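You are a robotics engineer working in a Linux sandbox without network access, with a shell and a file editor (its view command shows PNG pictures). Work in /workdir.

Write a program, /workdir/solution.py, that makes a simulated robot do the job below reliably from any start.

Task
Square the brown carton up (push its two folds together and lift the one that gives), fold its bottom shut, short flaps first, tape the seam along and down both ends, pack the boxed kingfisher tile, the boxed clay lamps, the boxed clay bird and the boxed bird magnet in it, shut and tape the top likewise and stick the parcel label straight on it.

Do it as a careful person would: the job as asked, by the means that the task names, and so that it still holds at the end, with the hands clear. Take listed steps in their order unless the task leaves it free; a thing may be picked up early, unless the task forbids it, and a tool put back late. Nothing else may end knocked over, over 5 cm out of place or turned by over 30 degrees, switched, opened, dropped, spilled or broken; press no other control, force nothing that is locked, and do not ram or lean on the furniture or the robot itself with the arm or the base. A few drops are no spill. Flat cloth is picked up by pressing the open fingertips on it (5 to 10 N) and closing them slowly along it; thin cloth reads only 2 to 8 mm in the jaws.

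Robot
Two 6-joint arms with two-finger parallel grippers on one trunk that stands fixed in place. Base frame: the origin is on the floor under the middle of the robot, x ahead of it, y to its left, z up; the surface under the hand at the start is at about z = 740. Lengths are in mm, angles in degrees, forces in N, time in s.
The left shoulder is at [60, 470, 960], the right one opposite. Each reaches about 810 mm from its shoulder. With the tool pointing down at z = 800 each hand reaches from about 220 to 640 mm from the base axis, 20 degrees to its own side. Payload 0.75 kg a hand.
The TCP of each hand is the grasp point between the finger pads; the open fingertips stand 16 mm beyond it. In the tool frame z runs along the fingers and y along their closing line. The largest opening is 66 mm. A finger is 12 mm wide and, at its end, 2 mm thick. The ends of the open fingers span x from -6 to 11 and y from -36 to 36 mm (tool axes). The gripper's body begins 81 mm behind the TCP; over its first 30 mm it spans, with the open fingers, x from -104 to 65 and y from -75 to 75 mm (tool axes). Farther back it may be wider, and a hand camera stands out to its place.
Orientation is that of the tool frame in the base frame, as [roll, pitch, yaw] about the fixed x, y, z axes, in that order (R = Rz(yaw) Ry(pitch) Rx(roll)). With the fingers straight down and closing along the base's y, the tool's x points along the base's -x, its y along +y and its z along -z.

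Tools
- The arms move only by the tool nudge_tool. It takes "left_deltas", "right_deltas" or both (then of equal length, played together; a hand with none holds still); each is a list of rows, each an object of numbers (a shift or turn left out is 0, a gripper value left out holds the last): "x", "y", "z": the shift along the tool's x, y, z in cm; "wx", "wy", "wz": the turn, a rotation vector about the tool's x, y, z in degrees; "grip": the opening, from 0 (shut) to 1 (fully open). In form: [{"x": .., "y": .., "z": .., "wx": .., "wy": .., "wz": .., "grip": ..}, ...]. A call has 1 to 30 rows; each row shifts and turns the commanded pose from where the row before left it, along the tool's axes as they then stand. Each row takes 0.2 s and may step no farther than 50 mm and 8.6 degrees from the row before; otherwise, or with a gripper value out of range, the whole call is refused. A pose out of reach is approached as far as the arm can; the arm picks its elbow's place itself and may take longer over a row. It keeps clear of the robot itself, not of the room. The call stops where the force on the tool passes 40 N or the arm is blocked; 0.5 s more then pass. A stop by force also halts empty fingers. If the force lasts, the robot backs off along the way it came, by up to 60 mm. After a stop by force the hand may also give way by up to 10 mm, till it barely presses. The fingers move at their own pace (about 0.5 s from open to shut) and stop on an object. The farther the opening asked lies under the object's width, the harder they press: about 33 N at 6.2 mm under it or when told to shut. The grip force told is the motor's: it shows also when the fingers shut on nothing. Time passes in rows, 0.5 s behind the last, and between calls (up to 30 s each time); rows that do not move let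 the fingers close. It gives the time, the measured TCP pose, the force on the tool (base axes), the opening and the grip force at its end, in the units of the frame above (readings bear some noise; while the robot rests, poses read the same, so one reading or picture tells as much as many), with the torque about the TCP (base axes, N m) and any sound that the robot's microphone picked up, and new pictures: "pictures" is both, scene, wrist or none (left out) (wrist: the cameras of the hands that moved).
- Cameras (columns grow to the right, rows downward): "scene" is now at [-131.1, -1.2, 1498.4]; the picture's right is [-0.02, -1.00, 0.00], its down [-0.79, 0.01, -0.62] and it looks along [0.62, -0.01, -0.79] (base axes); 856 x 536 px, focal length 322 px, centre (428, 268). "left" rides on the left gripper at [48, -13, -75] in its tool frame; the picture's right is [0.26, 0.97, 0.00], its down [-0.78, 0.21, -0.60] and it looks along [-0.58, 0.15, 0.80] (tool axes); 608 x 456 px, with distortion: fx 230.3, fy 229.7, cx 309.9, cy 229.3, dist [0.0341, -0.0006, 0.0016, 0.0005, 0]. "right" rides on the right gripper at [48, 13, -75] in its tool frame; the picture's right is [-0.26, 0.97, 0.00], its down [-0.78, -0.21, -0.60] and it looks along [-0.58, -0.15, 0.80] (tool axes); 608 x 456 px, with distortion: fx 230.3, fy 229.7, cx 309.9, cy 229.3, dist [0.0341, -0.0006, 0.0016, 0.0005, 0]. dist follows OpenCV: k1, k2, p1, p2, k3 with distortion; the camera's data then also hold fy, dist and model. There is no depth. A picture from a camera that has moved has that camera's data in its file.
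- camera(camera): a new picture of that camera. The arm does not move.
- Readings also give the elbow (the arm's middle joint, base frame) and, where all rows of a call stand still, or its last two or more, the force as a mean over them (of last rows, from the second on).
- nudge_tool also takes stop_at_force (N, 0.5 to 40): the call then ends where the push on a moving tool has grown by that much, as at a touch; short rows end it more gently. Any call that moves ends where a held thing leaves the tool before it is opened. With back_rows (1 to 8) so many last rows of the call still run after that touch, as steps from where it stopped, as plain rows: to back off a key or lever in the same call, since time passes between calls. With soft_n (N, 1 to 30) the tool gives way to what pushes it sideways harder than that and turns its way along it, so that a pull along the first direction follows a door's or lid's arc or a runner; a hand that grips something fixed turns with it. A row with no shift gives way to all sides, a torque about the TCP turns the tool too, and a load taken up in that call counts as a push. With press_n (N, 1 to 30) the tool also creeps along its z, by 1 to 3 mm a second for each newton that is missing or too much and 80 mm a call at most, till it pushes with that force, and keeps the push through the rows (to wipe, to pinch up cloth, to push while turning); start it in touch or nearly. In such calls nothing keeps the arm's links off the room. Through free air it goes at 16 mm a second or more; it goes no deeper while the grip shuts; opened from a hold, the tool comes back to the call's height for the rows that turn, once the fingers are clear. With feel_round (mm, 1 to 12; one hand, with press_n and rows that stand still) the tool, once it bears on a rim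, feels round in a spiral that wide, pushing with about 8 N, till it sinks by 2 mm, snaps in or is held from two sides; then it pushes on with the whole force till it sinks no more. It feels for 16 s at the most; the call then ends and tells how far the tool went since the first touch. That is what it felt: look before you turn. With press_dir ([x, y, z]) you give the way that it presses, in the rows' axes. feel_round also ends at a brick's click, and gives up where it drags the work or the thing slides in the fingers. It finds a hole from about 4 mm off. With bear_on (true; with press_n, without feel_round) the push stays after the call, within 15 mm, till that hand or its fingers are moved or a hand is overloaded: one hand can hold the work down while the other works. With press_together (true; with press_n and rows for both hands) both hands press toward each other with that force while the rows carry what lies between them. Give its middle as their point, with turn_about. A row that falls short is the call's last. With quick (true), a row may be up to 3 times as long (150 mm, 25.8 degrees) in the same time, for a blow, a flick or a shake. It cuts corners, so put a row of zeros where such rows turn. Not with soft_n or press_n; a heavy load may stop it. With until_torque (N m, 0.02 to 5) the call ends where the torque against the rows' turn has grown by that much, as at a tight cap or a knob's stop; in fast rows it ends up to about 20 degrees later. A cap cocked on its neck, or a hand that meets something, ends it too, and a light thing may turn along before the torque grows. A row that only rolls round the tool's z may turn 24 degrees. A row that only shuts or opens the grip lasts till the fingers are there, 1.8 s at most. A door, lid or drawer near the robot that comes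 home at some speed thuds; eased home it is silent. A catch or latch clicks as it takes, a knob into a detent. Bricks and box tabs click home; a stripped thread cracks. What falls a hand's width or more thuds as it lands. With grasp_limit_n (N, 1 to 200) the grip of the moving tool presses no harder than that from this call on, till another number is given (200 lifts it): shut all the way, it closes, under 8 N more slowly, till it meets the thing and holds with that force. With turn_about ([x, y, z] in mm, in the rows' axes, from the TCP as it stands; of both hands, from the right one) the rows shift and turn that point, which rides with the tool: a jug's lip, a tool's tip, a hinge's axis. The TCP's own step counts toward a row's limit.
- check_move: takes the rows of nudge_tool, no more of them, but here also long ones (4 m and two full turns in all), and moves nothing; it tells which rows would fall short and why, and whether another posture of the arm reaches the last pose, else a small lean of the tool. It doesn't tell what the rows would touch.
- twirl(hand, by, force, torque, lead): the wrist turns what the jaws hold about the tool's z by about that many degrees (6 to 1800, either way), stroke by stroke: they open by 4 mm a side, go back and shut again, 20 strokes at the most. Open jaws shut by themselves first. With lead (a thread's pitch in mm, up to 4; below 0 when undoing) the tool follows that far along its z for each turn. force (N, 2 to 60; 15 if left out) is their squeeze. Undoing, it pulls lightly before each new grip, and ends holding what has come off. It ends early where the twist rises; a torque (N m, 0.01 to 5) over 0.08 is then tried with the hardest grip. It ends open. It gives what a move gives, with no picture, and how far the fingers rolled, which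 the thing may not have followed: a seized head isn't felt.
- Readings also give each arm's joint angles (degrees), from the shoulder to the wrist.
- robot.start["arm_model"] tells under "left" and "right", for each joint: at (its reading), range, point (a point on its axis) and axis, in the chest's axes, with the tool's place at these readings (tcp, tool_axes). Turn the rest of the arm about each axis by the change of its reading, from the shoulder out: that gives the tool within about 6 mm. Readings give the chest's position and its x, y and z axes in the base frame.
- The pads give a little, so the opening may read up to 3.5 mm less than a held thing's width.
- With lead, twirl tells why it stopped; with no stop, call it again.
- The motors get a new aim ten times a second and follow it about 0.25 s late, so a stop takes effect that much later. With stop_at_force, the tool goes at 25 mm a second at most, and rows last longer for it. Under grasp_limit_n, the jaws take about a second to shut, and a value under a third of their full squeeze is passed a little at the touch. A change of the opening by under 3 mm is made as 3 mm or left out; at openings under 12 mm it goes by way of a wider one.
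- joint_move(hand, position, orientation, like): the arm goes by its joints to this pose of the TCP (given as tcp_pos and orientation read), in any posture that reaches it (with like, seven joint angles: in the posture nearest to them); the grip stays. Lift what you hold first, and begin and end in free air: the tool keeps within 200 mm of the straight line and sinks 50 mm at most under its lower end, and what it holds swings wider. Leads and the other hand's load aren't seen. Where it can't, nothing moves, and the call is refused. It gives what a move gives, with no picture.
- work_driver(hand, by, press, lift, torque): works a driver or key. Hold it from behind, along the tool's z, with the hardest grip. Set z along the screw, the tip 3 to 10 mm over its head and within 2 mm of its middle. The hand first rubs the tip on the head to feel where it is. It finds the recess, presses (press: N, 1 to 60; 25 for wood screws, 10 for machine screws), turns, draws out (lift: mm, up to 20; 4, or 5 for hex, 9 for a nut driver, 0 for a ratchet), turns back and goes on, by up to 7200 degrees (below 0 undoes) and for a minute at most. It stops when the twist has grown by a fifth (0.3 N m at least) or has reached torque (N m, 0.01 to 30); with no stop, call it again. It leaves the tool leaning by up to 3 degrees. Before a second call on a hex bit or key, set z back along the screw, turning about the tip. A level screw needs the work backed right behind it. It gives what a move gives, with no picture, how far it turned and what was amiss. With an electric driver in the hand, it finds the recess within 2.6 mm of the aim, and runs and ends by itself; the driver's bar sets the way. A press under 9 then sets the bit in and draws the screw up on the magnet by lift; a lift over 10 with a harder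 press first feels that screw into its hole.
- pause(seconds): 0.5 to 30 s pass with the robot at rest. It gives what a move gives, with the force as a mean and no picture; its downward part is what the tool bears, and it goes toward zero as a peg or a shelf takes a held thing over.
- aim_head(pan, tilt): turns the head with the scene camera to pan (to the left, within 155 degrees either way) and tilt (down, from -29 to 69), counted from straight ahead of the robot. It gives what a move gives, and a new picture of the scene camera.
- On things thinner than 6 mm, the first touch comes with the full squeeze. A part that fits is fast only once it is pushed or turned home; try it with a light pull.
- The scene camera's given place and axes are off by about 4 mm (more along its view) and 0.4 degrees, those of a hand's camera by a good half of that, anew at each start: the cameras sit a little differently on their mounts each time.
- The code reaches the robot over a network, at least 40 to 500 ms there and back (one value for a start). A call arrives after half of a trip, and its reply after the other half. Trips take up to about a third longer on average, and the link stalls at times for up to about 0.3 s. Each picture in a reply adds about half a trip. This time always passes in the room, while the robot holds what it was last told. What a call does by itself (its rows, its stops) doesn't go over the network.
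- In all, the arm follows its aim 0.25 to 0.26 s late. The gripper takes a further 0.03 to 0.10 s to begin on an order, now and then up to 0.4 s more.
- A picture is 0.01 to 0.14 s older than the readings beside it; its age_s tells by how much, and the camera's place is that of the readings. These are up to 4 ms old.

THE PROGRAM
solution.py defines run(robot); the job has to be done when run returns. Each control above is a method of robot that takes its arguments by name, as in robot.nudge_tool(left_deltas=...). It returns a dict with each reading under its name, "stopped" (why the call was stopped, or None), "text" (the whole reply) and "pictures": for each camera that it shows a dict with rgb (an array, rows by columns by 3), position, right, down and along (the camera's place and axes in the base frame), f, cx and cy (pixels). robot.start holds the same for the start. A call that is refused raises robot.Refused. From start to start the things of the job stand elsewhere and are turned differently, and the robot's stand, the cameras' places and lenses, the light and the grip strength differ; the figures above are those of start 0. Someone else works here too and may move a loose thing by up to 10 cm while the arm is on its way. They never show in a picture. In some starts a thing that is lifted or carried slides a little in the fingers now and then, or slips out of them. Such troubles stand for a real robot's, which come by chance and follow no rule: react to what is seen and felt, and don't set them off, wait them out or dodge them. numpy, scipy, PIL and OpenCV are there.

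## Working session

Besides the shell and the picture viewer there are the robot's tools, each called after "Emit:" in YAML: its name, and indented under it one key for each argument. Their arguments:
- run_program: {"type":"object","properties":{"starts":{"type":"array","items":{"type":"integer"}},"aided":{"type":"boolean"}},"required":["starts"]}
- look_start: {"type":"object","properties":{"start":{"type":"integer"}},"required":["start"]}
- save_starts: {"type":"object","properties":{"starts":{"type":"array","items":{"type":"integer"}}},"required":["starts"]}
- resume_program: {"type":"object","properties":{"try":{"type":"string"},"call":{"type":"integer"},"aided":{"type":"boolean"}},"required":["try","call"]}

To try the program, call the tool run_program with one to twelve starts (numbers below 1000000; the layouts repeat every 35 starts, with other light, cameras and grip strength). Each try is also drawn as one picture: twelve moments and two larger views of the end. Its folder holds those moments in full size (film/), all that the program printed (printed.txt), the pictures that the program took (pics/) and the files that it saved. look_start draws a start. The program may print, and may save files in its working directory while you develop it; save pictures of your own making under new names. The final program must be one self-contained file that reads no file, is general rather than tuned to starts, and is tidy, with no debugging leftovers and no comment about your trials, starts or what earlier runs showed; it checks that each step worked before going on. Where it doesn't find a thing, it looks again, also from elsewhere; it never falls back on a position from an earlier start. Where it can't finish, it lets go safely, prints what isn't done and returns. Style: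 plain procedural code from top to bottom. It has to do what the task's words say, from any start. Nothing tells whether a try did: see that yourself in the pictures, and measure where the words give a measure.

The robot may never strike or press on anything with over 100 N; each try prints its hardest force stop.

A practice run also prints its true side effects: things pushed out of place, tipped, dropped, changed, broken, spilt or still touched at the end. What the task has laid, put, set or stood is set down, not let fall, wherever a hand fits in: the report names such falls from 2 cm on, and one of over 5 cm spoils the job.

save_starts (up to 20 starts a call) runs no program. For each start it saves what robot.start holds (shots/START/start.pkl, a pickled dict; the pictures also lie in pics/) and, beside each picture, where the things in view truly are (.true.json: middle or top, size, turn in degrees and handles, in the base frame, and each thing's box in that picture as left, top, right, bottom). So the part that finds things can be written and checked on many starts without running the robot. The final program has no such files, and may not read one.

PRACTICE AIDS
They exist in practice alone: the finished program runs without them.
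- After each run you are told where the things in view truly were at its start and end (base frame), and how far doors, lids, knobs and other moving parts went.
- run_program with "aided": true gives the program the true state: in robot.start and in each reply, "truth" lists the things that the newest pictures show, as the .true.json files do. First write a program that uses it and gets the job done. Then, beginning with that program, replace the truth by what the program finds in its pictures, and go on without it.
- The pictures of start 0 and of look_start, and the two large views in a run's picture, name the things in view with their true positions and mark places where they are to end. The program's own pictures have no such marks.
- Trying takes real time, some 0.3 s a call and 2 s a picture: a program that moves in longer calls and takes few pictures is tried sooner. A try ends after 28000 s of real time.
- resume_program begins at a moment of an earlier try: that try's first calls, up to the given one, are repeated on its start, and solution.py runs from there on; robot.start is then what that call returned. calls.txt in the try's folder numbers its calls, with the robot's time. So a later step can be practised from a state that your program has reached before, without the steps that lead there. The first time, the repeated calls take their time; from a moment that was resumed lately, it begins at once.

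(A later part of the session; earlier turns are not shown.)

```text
truly, at the start (base frame, mm): boxed kingfisher tile middle [372.0, 283.0, 765.0], turned -9.0 degrees; brown carton inside top [438.0, 97.0, 818.0], turned -88.0 degrees; boxed clay lamps middle [496.0, 285.0, 767.0], turned -51.0 degrees; boxed clay bird middle [371.0, 422.0, 770.0], turned 17.0 degrees; boxed bird magnet middle [405.0, 506.0, 763.0], turned 129.0 degrees; parcel label middle [479.0, -370.0, 827.0], turned -86.0 degrees; brown carton back bottom flap middle [400.0, -55.0, 751.0], turned to 0.0 degrees (shut 90.0, open 0.0); brown carton front bottom flap middle [393.0, 95.0, 742.0], turned to 0.0 degrees (shut 90.0, open 0.0); brown carton back wall middle [489.0, -51.0, 751.0], turned to 178.0 degrees (shut 90.0, open 0.0); brown carton left bottom flap middle [396.0, 125.0, 748.0], turned to 0.0 degrees (shut 90.0, open 0.0); order ware board middle [484.0, 378.0, 746.0], turned -89.0 degrees; blue tape gun middle [463.0, -239.0, 781.0], turned 4.0 degrees; brown carton left wall middle [481.0, 129.0, 748.0], turned to 2.0 degrees (shut 90.0, open 0.0); brown carton back top flap middle [577.0, -47.0, 751.0], turned to 0.0 degrees (shut 90.0, open 0.0); packing ware board middle [469.0, -305.0, 746.0], turned -86.0 degrees; brown carton front top flap middle [571.0, 102.0, 742.0], turned to 0.0 degrees (shut 90.0, open 0.0)
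truly, at the end (base frame, mm): brown carton middle [446.0, 13.0, 792.0], turned -92.0 degrees; parcel label middle [338.0, 18.0, 845.0], turned -2.0 degrees; brown carton right top flap middle [366.0, -55.0, 839.0], turned to 90.0 degrees (shut 90.0, open 0.0); brown carton left top flap middle [371.0, 83.0, 839.0], turned to 90.0 degrees (shut 90.0, open 0.0); blue tape gun middle [460.0, -239.0, 781.0], turned 5.0 degrees; brown carton right wall middle [366.0, -93.0, 792.0], turned to 89.0 degrees (shut 90.0, open 0.0); brown carton left wall middle [372.0, 121.0, 792.0], turned to 89.0 degrees (shut 90.0, open 0.0); label feeder middle [505.0, -368.0, 789.0], turned -86.0 degrees; packing ware board middle [469.0, -305.0, 746.0], turned -86.0 degrees; order ware board middle [484.0, 378.0, 746.0], turned -89.0 degrees; brown carton back top flap middle [330.0, 14.0, 843.0], turned to 90.2 degrees (shut 90.0, open 0.0); brown carton front top flap middle [407.0, 14.0, 843.0], turned to 90.3 degrees (shut 90.0, open 0.0); brown carton back wall middle [292.0, 15.0, 792.0], turned to 91.0 degrees (shut 90.0, open 0.0)
truly, parts that move: brown carton back bottom flap turns from 90 (shut) to 0 (open) degrees: 0 at the start, -2.7 to 90.3 on the way, 90.1 at the end; brown carton front bottom flap turns from 90 (shut) to 0 (open) degrees: 0 at the start, -1.5 to 90.3 on the way, 90 at the end; brown carton back wall turns from 90 (shut) to 0 (open) degrees: 178 at the start, 45 to 178 on the way, 91 at the end; brown carton left bottom flap turns from 90 (shut) to 0 (open) degrees: 0 at the start, -0.6 to 145.1 on the way, 89.7 at the end; brown carton left wall turns from 90 (shut) to 0 (open) degrees: 2 at the start, 2 to 135 on the way, 89 at the end; brown carton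 back top flap turns from 90 (shut) to 0 (open) degrees: 0 at the start, -100.7 to 90.3 on the way, 90.2 at the end; brown carton front top flap turns from 90 (shut) to 0 (open) degrees: 0 at the start, -96.1 to 90.3 on the way, 90.3 at the end; brown carton left top flap turns from 90 (shut) to 0 (open) degrees: 0 at the start, -73.8 to 140.8 on the way, 90 at the end

start 1019: the program ran to its end; ended at 1165 s after 655 calls; force stops 0; side effects: none; picture: runs/090_start1019/film.png
truly, at the start (base frame, mm): brown carton middle [415.0, 11.0, 742.0], turned -81.0 degrees; boxed kingfisher tile middle [318.0, 200.0, 765.0], turned -107.0 degrees; brown carton inside top [371.0, 4.0, 818.0], turned -81.0 degrees; boxed clay lamps middle [581.0, 233.0, 767.0], turned -30.0 degrees; boxed clay bird middle [355.0, 369.0, 770.0], turned 150.0 degrees; boxed bird magnet middle [455.0, 370.0, 763.0], turned 63.0 degrees; parcel label middle [432.0, -473.0, 827.0], turned -93.0 degrees; brown carton back bottom flap middle [351.0, -151.0, 751.0], turned to 0.0 degrees (shut 90.0, open 0.0); brown carton back wall middle [439.0, -137.0, 751.0], turned to 178.0 degrees (shut 90.0, open 0.0); brown carton front bottom flap middle [327.0, -3.0, 742.0], turned to 0.0 degrees (shut 90.0, open 0.0); brown carton left bottom flap middle [326.0, 27.0, 748.0], turned to 0.0 degrees (shut 90.0, open 0.0); brown carton left wall middle [410.0, 41.0, 748.0], turned to 2.0 degrees (shut 90.0, open 0.0); order ware board middle [445.0, 301.0, 746.0], turned -86.0 degrees; brown carton back top flap middle [527.0, -122.0, 751.0], turned to 0.0 degrees (shut 90.0, open 0.0); brown carton front top flap middle [502.0, 26.0, 742.0], turned to 0.0 degrees (shut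 90.0, open 0.0); brown carton left top flap middle [494.0, 55.0, 748.0], turned to 0.0 degrees (shut 90.0, open 0.0)
truly, at the end (base frame, mm): brown carton middle [436.0, 19.0, 792.0], turned -90.0 degrees; parcel label middle [325.0, 7.0, 845.0], turned 0.0 degrees; blue tape gun middle [426.0, -339.0, 781.0], turned -2.0 degrees; brown carton right top flap middle [358.0, -51.0, 839.0], turned to 89.9 degrees (shut 90.0, open 0.0); brown carton left top flap middle [360.0, 87.0, 839.0], turned to 89.9 degrees (shut 90.0, open 0.0); brown carton right wall middle [358.0, -89.0, 792.0], turned to 89.1 degrees (shut 90.0, open 0.0); brown carton left wall middle [360.0, 125.0, 792.0], turned to 89.1 degrees (shut 90.0, open 0.0); order ware board middle [445.0, 301.0, 746.0], turned -86.0 degrees; packing ware board middle [430.0, -407.0, 746.0], turned -93.0 degrees; label feeder middle [457.0, -474.0, 789.0], turned -93.0 degrees; brown carton back top flap middle [321.0, 17.0, 843.0], turned to 90.2 degrees (shut 90.0, open 0.0); brown carton front top flap middle [398.0, 19.0, 843.0], turned to 90.2 degrees (shut 90.0, open 0.0); brown carton back wall middle [282.0, 18.0, 792.0], turned to 90.9 degrees (shut 90.0, open 0.0)
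truly, parts that move: brown carton back bottom flap turns from 90 (shut) to 0 (open) degrees: 0 at the start, -1.5 to 90.3 on the way, 90 at the end; brown carton back wall turns from 90 (shut) to 0 (open) degrees: 178 at the start, 45 to 178 on the way, 90.9 at the end; brown carton front bottom flap turns from 90 (shut) to 0 (open) degrees: 0 at the start, -1.5 to 90.3 on the way, 90 at the end; brown carton left bottom flap turns from 90 (shut) to 0 (open) degrees: 0 at the start, -1.8 to 146.4 on the way, 89.8 at the end; brown carton left wall turns from 90 (shut) to 0 (open) degrees: 2 at the start, 2 to 135 on the way, 89.1 at the end; brown carton back top flap turns from 90 (shut) to 0 (open) degrees: 0 at the start, -100.5 to 90.3 on the way, 90.2 at the end; brown carton front top flap turns from 90 (shut) to 0 (open) degrees: 0 at the start, -96.6 to 90.3 on the way, 90.2 at the end; brown carton left top flap turns from 90 (shut) to 0 (open) degrees: 0 at the start, -74.5 to 145.2 on the way, 89.9 at the end

start 1020: the program ran to its end; ended at 1168 s after 662 calls; force stops 0; side effects: none; picture: runs/090_start1020/film.png
truly, at the start (base frame, mm): boxed kingfisher tile middle [337.0, 226.0, 765.0], turned -30.0 degrees; brown carton inside top [437.0, 22.0, 818.0], turned -100.0 degrees; boxed clay lamps middle [484.0, 201.0, 767.0], turned -70.0 degrees; boxed clay bird middle [497.0, 388.0, 770.0], turned -37.0 degrees; boxed bird magnet middle [618.0, 171.0, 763.0], turned 134.0 degrees; parcel label middle [464.0, -457.0, 827.0], turned -93.0 degrees; brown carton back bottom flap middle [369.0, -118.0, 751.0], turned to 0.0 degrees (shut 90.0, open 0.0); brown carton back wall middle [456.0, -133.0, 751.0], turned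 to 178.0 degrees (shut 90.0, open 0.0); brown carton front bottom flap middle [394.0, 30.0, 742.0], turned to 0.0 degrees (shut 90.0, open 0.0); brown carton left bottom flap middle [403.0, 59.0, 748.0], turned to 0.0 degrees (shut 90.0, open 0.0); brown carton left wall middle [486.0, 44.0, 748.0], turned to 2.0 degrees (shut 90.0, open 0.0); brown carton back top flap middle [544.0, -148.0, 751.0], turned to 0.0 degrees (shut 90.0, open 0.0); order ware board middle [475.0, 280.0, 746.0], turned -90.0 degrees; brown carton front top flap middle [569.0, 0.0, 742.0], turned to 0.0 degrees (shut 90.0, open 0.0); brown carton left top flap middle [570.0, 30.0, 748.0], turned to 0.0 degrees (shut 90.0, open 0.0); blue tape gun middle [465.0, -324.0, 781.0], turned -3.0 degrees
truly, at the end (base frame, mm): brown carton middle [444.0, 19.0, 792.0], turned -90.0 degrees; parcel label middle [333.0, 13.0, 845.0], turned 0.0 degrees; brown carton right top flap middle [366.0, -51.0, 839.0], turned to 90.0 degrees (shut 90.0, open 0.0); brown carton left top flap middle [368.0, 87.0, 839.0], turned to 90.0 degrees (shut 90.0, open 0.0); blue tape gun middle [461.0, -325.0, 781.0], turned -3.0 degrees; brown carton right wall middle [366.0, -89.0, 792.0], turned to 89.0 degrees (shut 90.0, open 0.0); brown carton left wall middle [368.0, 125.0, 792.0], turned to 89.0 degrees (shut 90.0, open 0.0); order ware board middle [475.0, 280.0, 746.0], turned -90.0 degrees; packing ware board middle [462.0, -391.0, 746.0], turned -93.0 degrees; label feeder middle [490.0, -458.0, 789.0], turned -93.0 degrees; brown carton back top flap middle [329.0, 17.0, 843.0], turned to 90.2 degrees (shut 90.0, open 0.0); brown carton front top flap middle [406.0, 19.0, 843.0], turned to 90.3 degrees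 (shut 90.0, open 0.0); brown carton back wall middle [290.0, 18.0, 792.0], turned to 91.0 degrees (shut 90.0, open 0.0)
truly, parts that move: brown carton back bottom flap turns from 90 (shut) to 0 (open) degrees: 0 at the start, -1.4 to 90.3 on the way, 90.1 at the end; brown carton back wall turns from 90 (shut) to 0 (open) degrees: 178 at the start, 45 to 178 on the way, 91 at the end; brown carton front bottom flap turns from 90 (shut) to 0 (open) degrees: 0 at the start, -0.2 to 90.3 on the way, 90 at the end; brown carton left bottom flap turns from 90 (shut) to 0 (open) degrees: 0 at the start, -1.3 to 146.1 on the way, 89.8 at the end; brown carton left wall turns from 90 (shut) to 0 (open) degrees: 2 at the start, 2 to 135 on the way, 89 at the end; brown carton back top flap turns from 90 (shut) to 0 (open) degrees: 0 at the start, -99.4 to 90.3 on the way, 90.2 at the end; brown carton front top flap turns from 90 (shut) to 0 (open) degrees: 0 at the start, -97.1 to 90.3 on the way, 90.3 at the end; brown carton left top flap turns from 90 (shut) to 0 (open) degrees: 0 at the start, -78.3 to 145.3 on the way, 90 at the end

start 1021: the program ran to its end; ended at 1668 s after 904 calls; force stops 0; side effects: none; picture: runs/090_start1021/film.png
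truly, at the start (base frame, mm): boxed kingfisher tile middle [517.0, 422.0, 765.0], turned 169.0 degrees; brown carton inside top [383.0, -1.0, 818.0], turned -101.0 degrees; boxed clay lamps middle [443.0, 202.0, 767.0], turned -110.0 degrees; boxed clay bird middle [303.0, 224.0, 770.0], turned 126.0 degrees; boxed bird magnet middle [530.0, 298.0, 763.0], turned 32.0 degrees; parcel label middle [422.0, -487.0, 827.0], turned -99.0 degrees; brown carton back bottom flap middle [310.0, -139.0, 751.0], turned to 0.0 degrees (shut 90.0, open 0.0); brown carton back wall middle [398.0, -156.0, 751.0], turned to 178.0 degrees (shut 90.0, open 0.0); brown carton front bottom flap middle [340.0, 8.0, 742.0], turned to 0.0 degrees (shut 90.0, open 0.0); brown carton left bottom flap middle [350.0, 37.0, 748.0], turned to 0.0 degrees (shut 90.0, open 0.0); brown carton left wall middle [433.0, 20.0, 748.0], turned to 2.0 degrees (shut 90.0, open 0.0); brown carton back top flap middle [485.0, -174.0, 751.0], turned to 0.0 degrees (shut 90.0, open 0.0); brown carton front top flap middle [514.0, -27.0, 742.0], turned to 0.0 degrees (shut 90.0, open 0.0); brown carton left top flap middle [516.0, 3.0, 748.0], turned to 0.0 degrees (shut 90.0, open 0.0); blue tape gun middle [436.0, -355.0, 781.0], turned -9.0 degrees; order ware board middle [443.0, 295.0, 746.0], turned -95.0 degrees
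truly, at the end (base frame, mm): brown carton middle [283.0, 2.0, 792.0], turned 89.0 degrees; parcel label middle [326.0, 8.0, 845.0], turned 0.0 degrees; blue tape gun middle [425.0, -346.0, 781.0], turned -13.0 degrees; brown carton left top flap middle [358.0, -68.0, 839.0], turned to 89.9 degrees (shut 90.0, open 0.0); brown carton right top flap middle [362.0, 70.0, 839.0], turned to 89.9 degrees (shut 90.0, open 0.0); brown carton left wall middle [358.0, -106.0, 792.0], turned to 89.6 degrees (shut 90.0, open 0.0); brown carton right wall middle [363.0, 108.0, 792.0], turned to 89.6 degrees (shut 90.0, open 0.0); order ware board middle [443.0, 295.0, 746.0], turned -95.0 degrees; label feeder middle [449.0, -491.0, 789.0], turned -99.0 degrees; packing ware board middle [429.0, -421.0, 746.0], turned -99.0 degrees; brown carton front top flap middle [321.0, 2.0, 843.0], turned to 90.2 degrees (shut 90.0, open 0.0); brown carton back top flap middle [399.0, 1.0, 843.0], turned to 90.2 degrees (shut 90.0, open 0.0); brown carton back wall middle [437.0, 0.0, 792.0], turned to 90.4 degrees (shut 90.0, open 0.0)
truly, parts that move: brown carton back bottom flap turns from 90 (shut) to 0 (open) degrees: 0 at the start, -2.3 to 90.3 on the way, 90 at the end; brown carton back wall turns from 90 (shut) to 0 (open) degrees: 178 at the start, 45 to 178 on the way, 90.4 at the end; brown carton front bottom flap turns from 90 (shut) to 0 (open) degrees: 0 at the start, -0.6 to 90.3 on the way, 90 at the end; brown carton left bottom flap turns from 90 (shut) to 0 (open) degrees: 0 at the start, -1 to 142.7 on the way, 89.8 at the end; brown carton left wall turns from 90 (shut) to 0 (open) degrees: 2 at the start, 2 to 135 on the way, 89.6 at the end; brown carton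 back top flap turns from 90 (shut) to 0 (open) degrees: 0 at the start, -95 to 90.3 on the way, 90.2 at the end; brown carton front top flap turns from 90 (shut) to 0 (open) degrees: 0 at the start, -92.4 to 90.3 on the way, 90.2 at the end; brown carton left top flap turns from 90 (shut) to 0 (open) degrees: 0 at the start, -72.1 to 140.2 on the way, 89.9 at the end

start 1022: the program ran to its end; ended at 1363 s after 859 calls; force stops 0; side effects: none; picture: runs/090_start1022/film.png
truly, at the start (base frame, mm): brown carton middle [479.0, 98.0, 742.0], turned -103.0 degrees; boxed kingfisher tile middle [387.0, 498.0, 765.0], turned -99.0 degrees; brown carton inside top [436.0, 108.0, 818.0], turned -103.0 degrees; boxed clay lamps middle [518.0, 531.0, 766.0], turned 93.0 degrees; boxed clay bird middle [389.0, 405.0, 770.0], turned -10.0 degrees; boxed bird magnet middle [573.0, 275.0, 763.0], turned 34.0 degrees; parcel label middle [469.0, -381.0, 827.0], turned -92.0 degrees; brown carton back bottom flap middle [358.0, -27.0, 751.0], turned to 0.0 degrees (shut 90.0, open 0.0); brown carton back wall middle [444.0, -48.0, 751.0], turned to 178.0 degrees (shut 90.0, open 0.0); order ware board middle [482.0, 386.0, 746.0], turned -87.0 degrees; brown carton front bottom flap middle [393.0, 119.0, 742.0], turned to 0.0 degrees (shut 90.0, open 0.0); brown carton back top flap middle [531.0, -69.0, 751.0], turned to 0.0 degrees (shut 90.0, open 0.0); brown carton left bottom flap middle [404.0, 147.0, 748.0], turned to 0.0 degrees (shut 90.0, open 0.0); brown carton left wall middle [486.0, 127.0, 748.0], turned to 2.0 degrees (shut 90.0, open 0.0); blue tape gun middle [468.0, -248.0, 781.0], turned -2.0 degrees; brown carton front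 top flap middle [566.0, 77.0, 742.0], turned to 0.0 degrees (shut 90.0, open 0.0)
truly, at the end (base frame, mm): brown carton middle [288.0, 18.0, 792.0], turned 89.0 degrees; parcel label middle [335.0, 15.0, 845.0], turned -2.0 degrees; brown carton left top flap middle [364.0, -51.0, 839.0], turned to 89.9 degrees (shut 90.0, open 0.0); brown carton right top flap middle [366.0, 86.0, 839.0], turned to 89.9 degrees (shut 90.0, open 0.0); blue tape gun middle [460.0, -252.0, 781.0], turned -1.0 degrees; brown carton left wall middle [364.0, -89.0, 792.0], turned to 89.4 degrees (shut 90.0, open 0.0); brown carton right wall middle [366.0, 124.0, 792.0], turned to 89.4 degrees (shut 90.0, open 0.0); label feeder middle [495.0, -382.0, 789.0], turned -92.0 degrees; packing ware board middle [467.0, -315.0, 746.0], turned -92.0 degrees; order ware board middle [482.0, 386.0, 746.0], turned -87.0 degrees; brown carton front top flap middle [326.0, 17.0, 843.0], turned to 90.2 degrees (shut 90.0, open 0.0); brown carton back top flap middle [404.0, 18.0, 843.0], turned to 90.3 degrees (shut 90.0, open 0.0); brown carton back wall middle [442.0, 18.0, 792.0], turned to 90.6 degrees (shut 90.0, open 0.0)
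truly, parts that move: brown carton back bottom flap turns from 90 (shut) to 0 (open) degrees: 0 at the start, -0.9 to 90.3 on the way, 90 at the end; brown carton back wall turns from 90 (shut) to 0 (open) degrees: 178 at the start, 45 to 178 on the way, 90.6 at the end; brown carton front bottom flap turns from 90 (shut) to 0 (open) degrees: 0 at the start, -0.6 to 90.3 on the way, 90 at the end; brown carton back top flap turns from 90 (shut) to 0 (open) degrees: 0 at the start, -99.1 to 90.3 on the way, 90.3 at the end; brown carton left bottom flap turns from 90 (shut) to 0 (open) degrees: 0 at the start, -0.3 to 144.5 on the way, 89.8 at the end; brown carton left wall turns from 90 (shut) to 0 (open) degrees: 2 at the start, 2 to 135 on the way, 89.4 at the end; brown carton front top flap turns from 90 (shut) to 0 (open) degrees: 0 at the start, -96.3 to 90.3 on the way, 90.2 at the end; brown carton left top flap turns from 90 (shut) to 0 (open) degrees: 0 at the start, -75.7 to 145 on the way, 89.9 at the end

start 1023: the program ran to its end; ended at 1107 s after 698 calls; force stops 0; side effects: none; picture: runs/090_start1023/film.png
truly, at the start (base frame, mm): brown carton middle [451.0, 1.0, 742.0], turned -80.0 degrees; boxed kingfisher tile middle [507.0, 281.0, 765.0], turned 27.0 degrees; brown carton inside top [407.0, -6.0, 818.0], turned -80.0 degrees; boxed clay lamps middle [326.0, 187.0, 767.0], turned -97.0 degrees; boxed clay bird middle [392.0, 410.0, 770.0], turned 46.0 degrees; boxed bird magnet middle [527.0, 409.0, 763.0], turned 56.0 degrees; parcel label middle [498.0, -486.0, 827.0], turned -85.0 degrees; brown carton back bottom flap middle [389.0, -162.0, 751.0], turned to 0.0 degrees (shut 90.0, open 0.0);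 brown carton front bottom flap middle [363.0, -14.0, 742.0], turned to 0.0 degrees (shut 90.0, open 0.0); brown carton left bottom flap middle [362.0, 16.0, 748.0], turned to 0.0 degrees (shut 90.0, open 0.0); order ware board middle [454.0, 282.0, 746.0], turned -89.0 degrees; brown carton back wall middle [477.0, -146.0, 751.0], turned to 178.0 degrees (shut 90.0, open 0.0); brown carton left wall middle [445.0, 31.0, 748.0], turned to 2.0 degrees (shut 90.0, open 0.0); brown carton left top flap middle [529.0, 46.0, 748.0], turned to 0.0 degrees (shut 90.0, open 0.0); brown carton back top flap middle [564.0, -131.0, 751.0], turned to 0.0 degrees (shut 90.0, open 0.0); brown carton front top flap middle [538.0, 17.0, 742.0], turned to 0.0 degrees (shut 90.0, open 0.0)
truly, at the end (base frame, mm): brown carton middle [436.0, 8.0, 792.0], turned -90.0 degrees; parcel label middle [327.0, -1.0, 846.0], turned 1.0 degrees; brown carton right top flap middle [358.0, -63.0, 839.0], turned to 90.0 degrees (shut 90.0, open 0.0); brown carton left top flap middle [360.0, 75.0, 839.0], turned to 90.0 degrees (shut 90.0, open 0.0); brown carton right wall middle [359.0, -101.0, 792.0], turned to 88.4 degrees (shut 90.0, open 0.0); brown carton left wall middle [359.0, 113.0, 792.0], turned to 88.4 degrees (shut 90.0, open 0.0); blue tape gun middle [482.0, -349.0, 781.0], turned 1.0 degrees; order ware board middle [454.0, 282.0, 746.0], turned -89.0 degrees; brown carton back top flap middle [320.0, 4.0, 843.0], turned to 90.2 degrees (shut 90.0, open 0.0); brown carton front top flap middle [398.0, 8.0, 843.0], turned to 90.3 degrees (shut 90.0, open 0.0); packing ware board middle [487.0, -421.0, 746.0], turned -85.0 degrees; label feeder middle [524.0, -484.0, 789.0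], turned -85.0 degrees; brown carton back wall middle [282.0, 4.0, 792.0], turned to 91.6 degrees (shut 90.0, open 0.0)
truly, parts that move: brown carton back bottom flap turns from 90 (shut) to 0 (open) degrees: 0 at the start, -1.4 to 90.3 on the way, 90.2 at the end; brown carton front bottom flap turns from 90 (shut) to 0 (open) degrees: 0 at the start, -1.5 to 90.3 on the way, 90 at the end; brown carton left bottom flap turns from 90 (shut) to 0 (open) degrees: 0 at the start, -2.2 to 147.5 on the way, 89.8 at the end; brown carton back wall turns from 90 (shut) to 0 (open) degrees: 178 at the start, 45 to 178 on the way, 91.6 at the end; brown carton left wall turns from 90 (shut) to 0 (open) degrees: 2 at the start, 2 to 135 on the way, 88.4 at the end; brown carton left top flap turns from 90 (shut) to 0 (open) degrees: 0 at the start, -76.1 to 145.6 on the way, 90 at the end; brown carton back top flap turns from 90 (shut) to 0 (open) degrees: 0 at the start, -101.8 to 90.3 on the way, 90.2 at the end; brown carton front top flap turns from 90 (shut) to 0 (open) degrees: 0 at the start, -98.4 to 90.3 on the way, 90.3 at the end
```

```bash
cd /workdir && python tmp/sheet.py tmp/s4.png 090_start1013 090_start1014 090_start1015 090_start1016 && python tmp/sheet.py tmp/s5.png 090_start1017 090_start1018 090_start1019 090_start1020 && python tmp/sheet.py tmp/s6.png 090_start1021 090_start1022 090_start1023; ls runs/090_start1012; ls runs/090_start1012/pics | wc -l; ls src dev; wc -l src/*.py
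```

```text
calls.txt
film
film.png
pics
printed.txt
solution.py
1474
dev:
__pycache__
aided.py
aided_tail.py
cam.py
col.py
crop.py
e1.py
e2.py
h.py
kin.py
lib.py
pic.py
rep.py
sheet.py
stub.py
truth.py
vis.py

src:
a_core.py
b_camera.py
c_scene.py
d1_match.py
d2_find.py
e_steps.py
f_run.py
   491 src/a_core.py
   162 src/b_camera.py
   147 src/c_scene.py
   133 src/d1_match.py
   359 src/d2_find.py
   922 src/e_steps.py
   109 src/f_run.py
  2323 total
```

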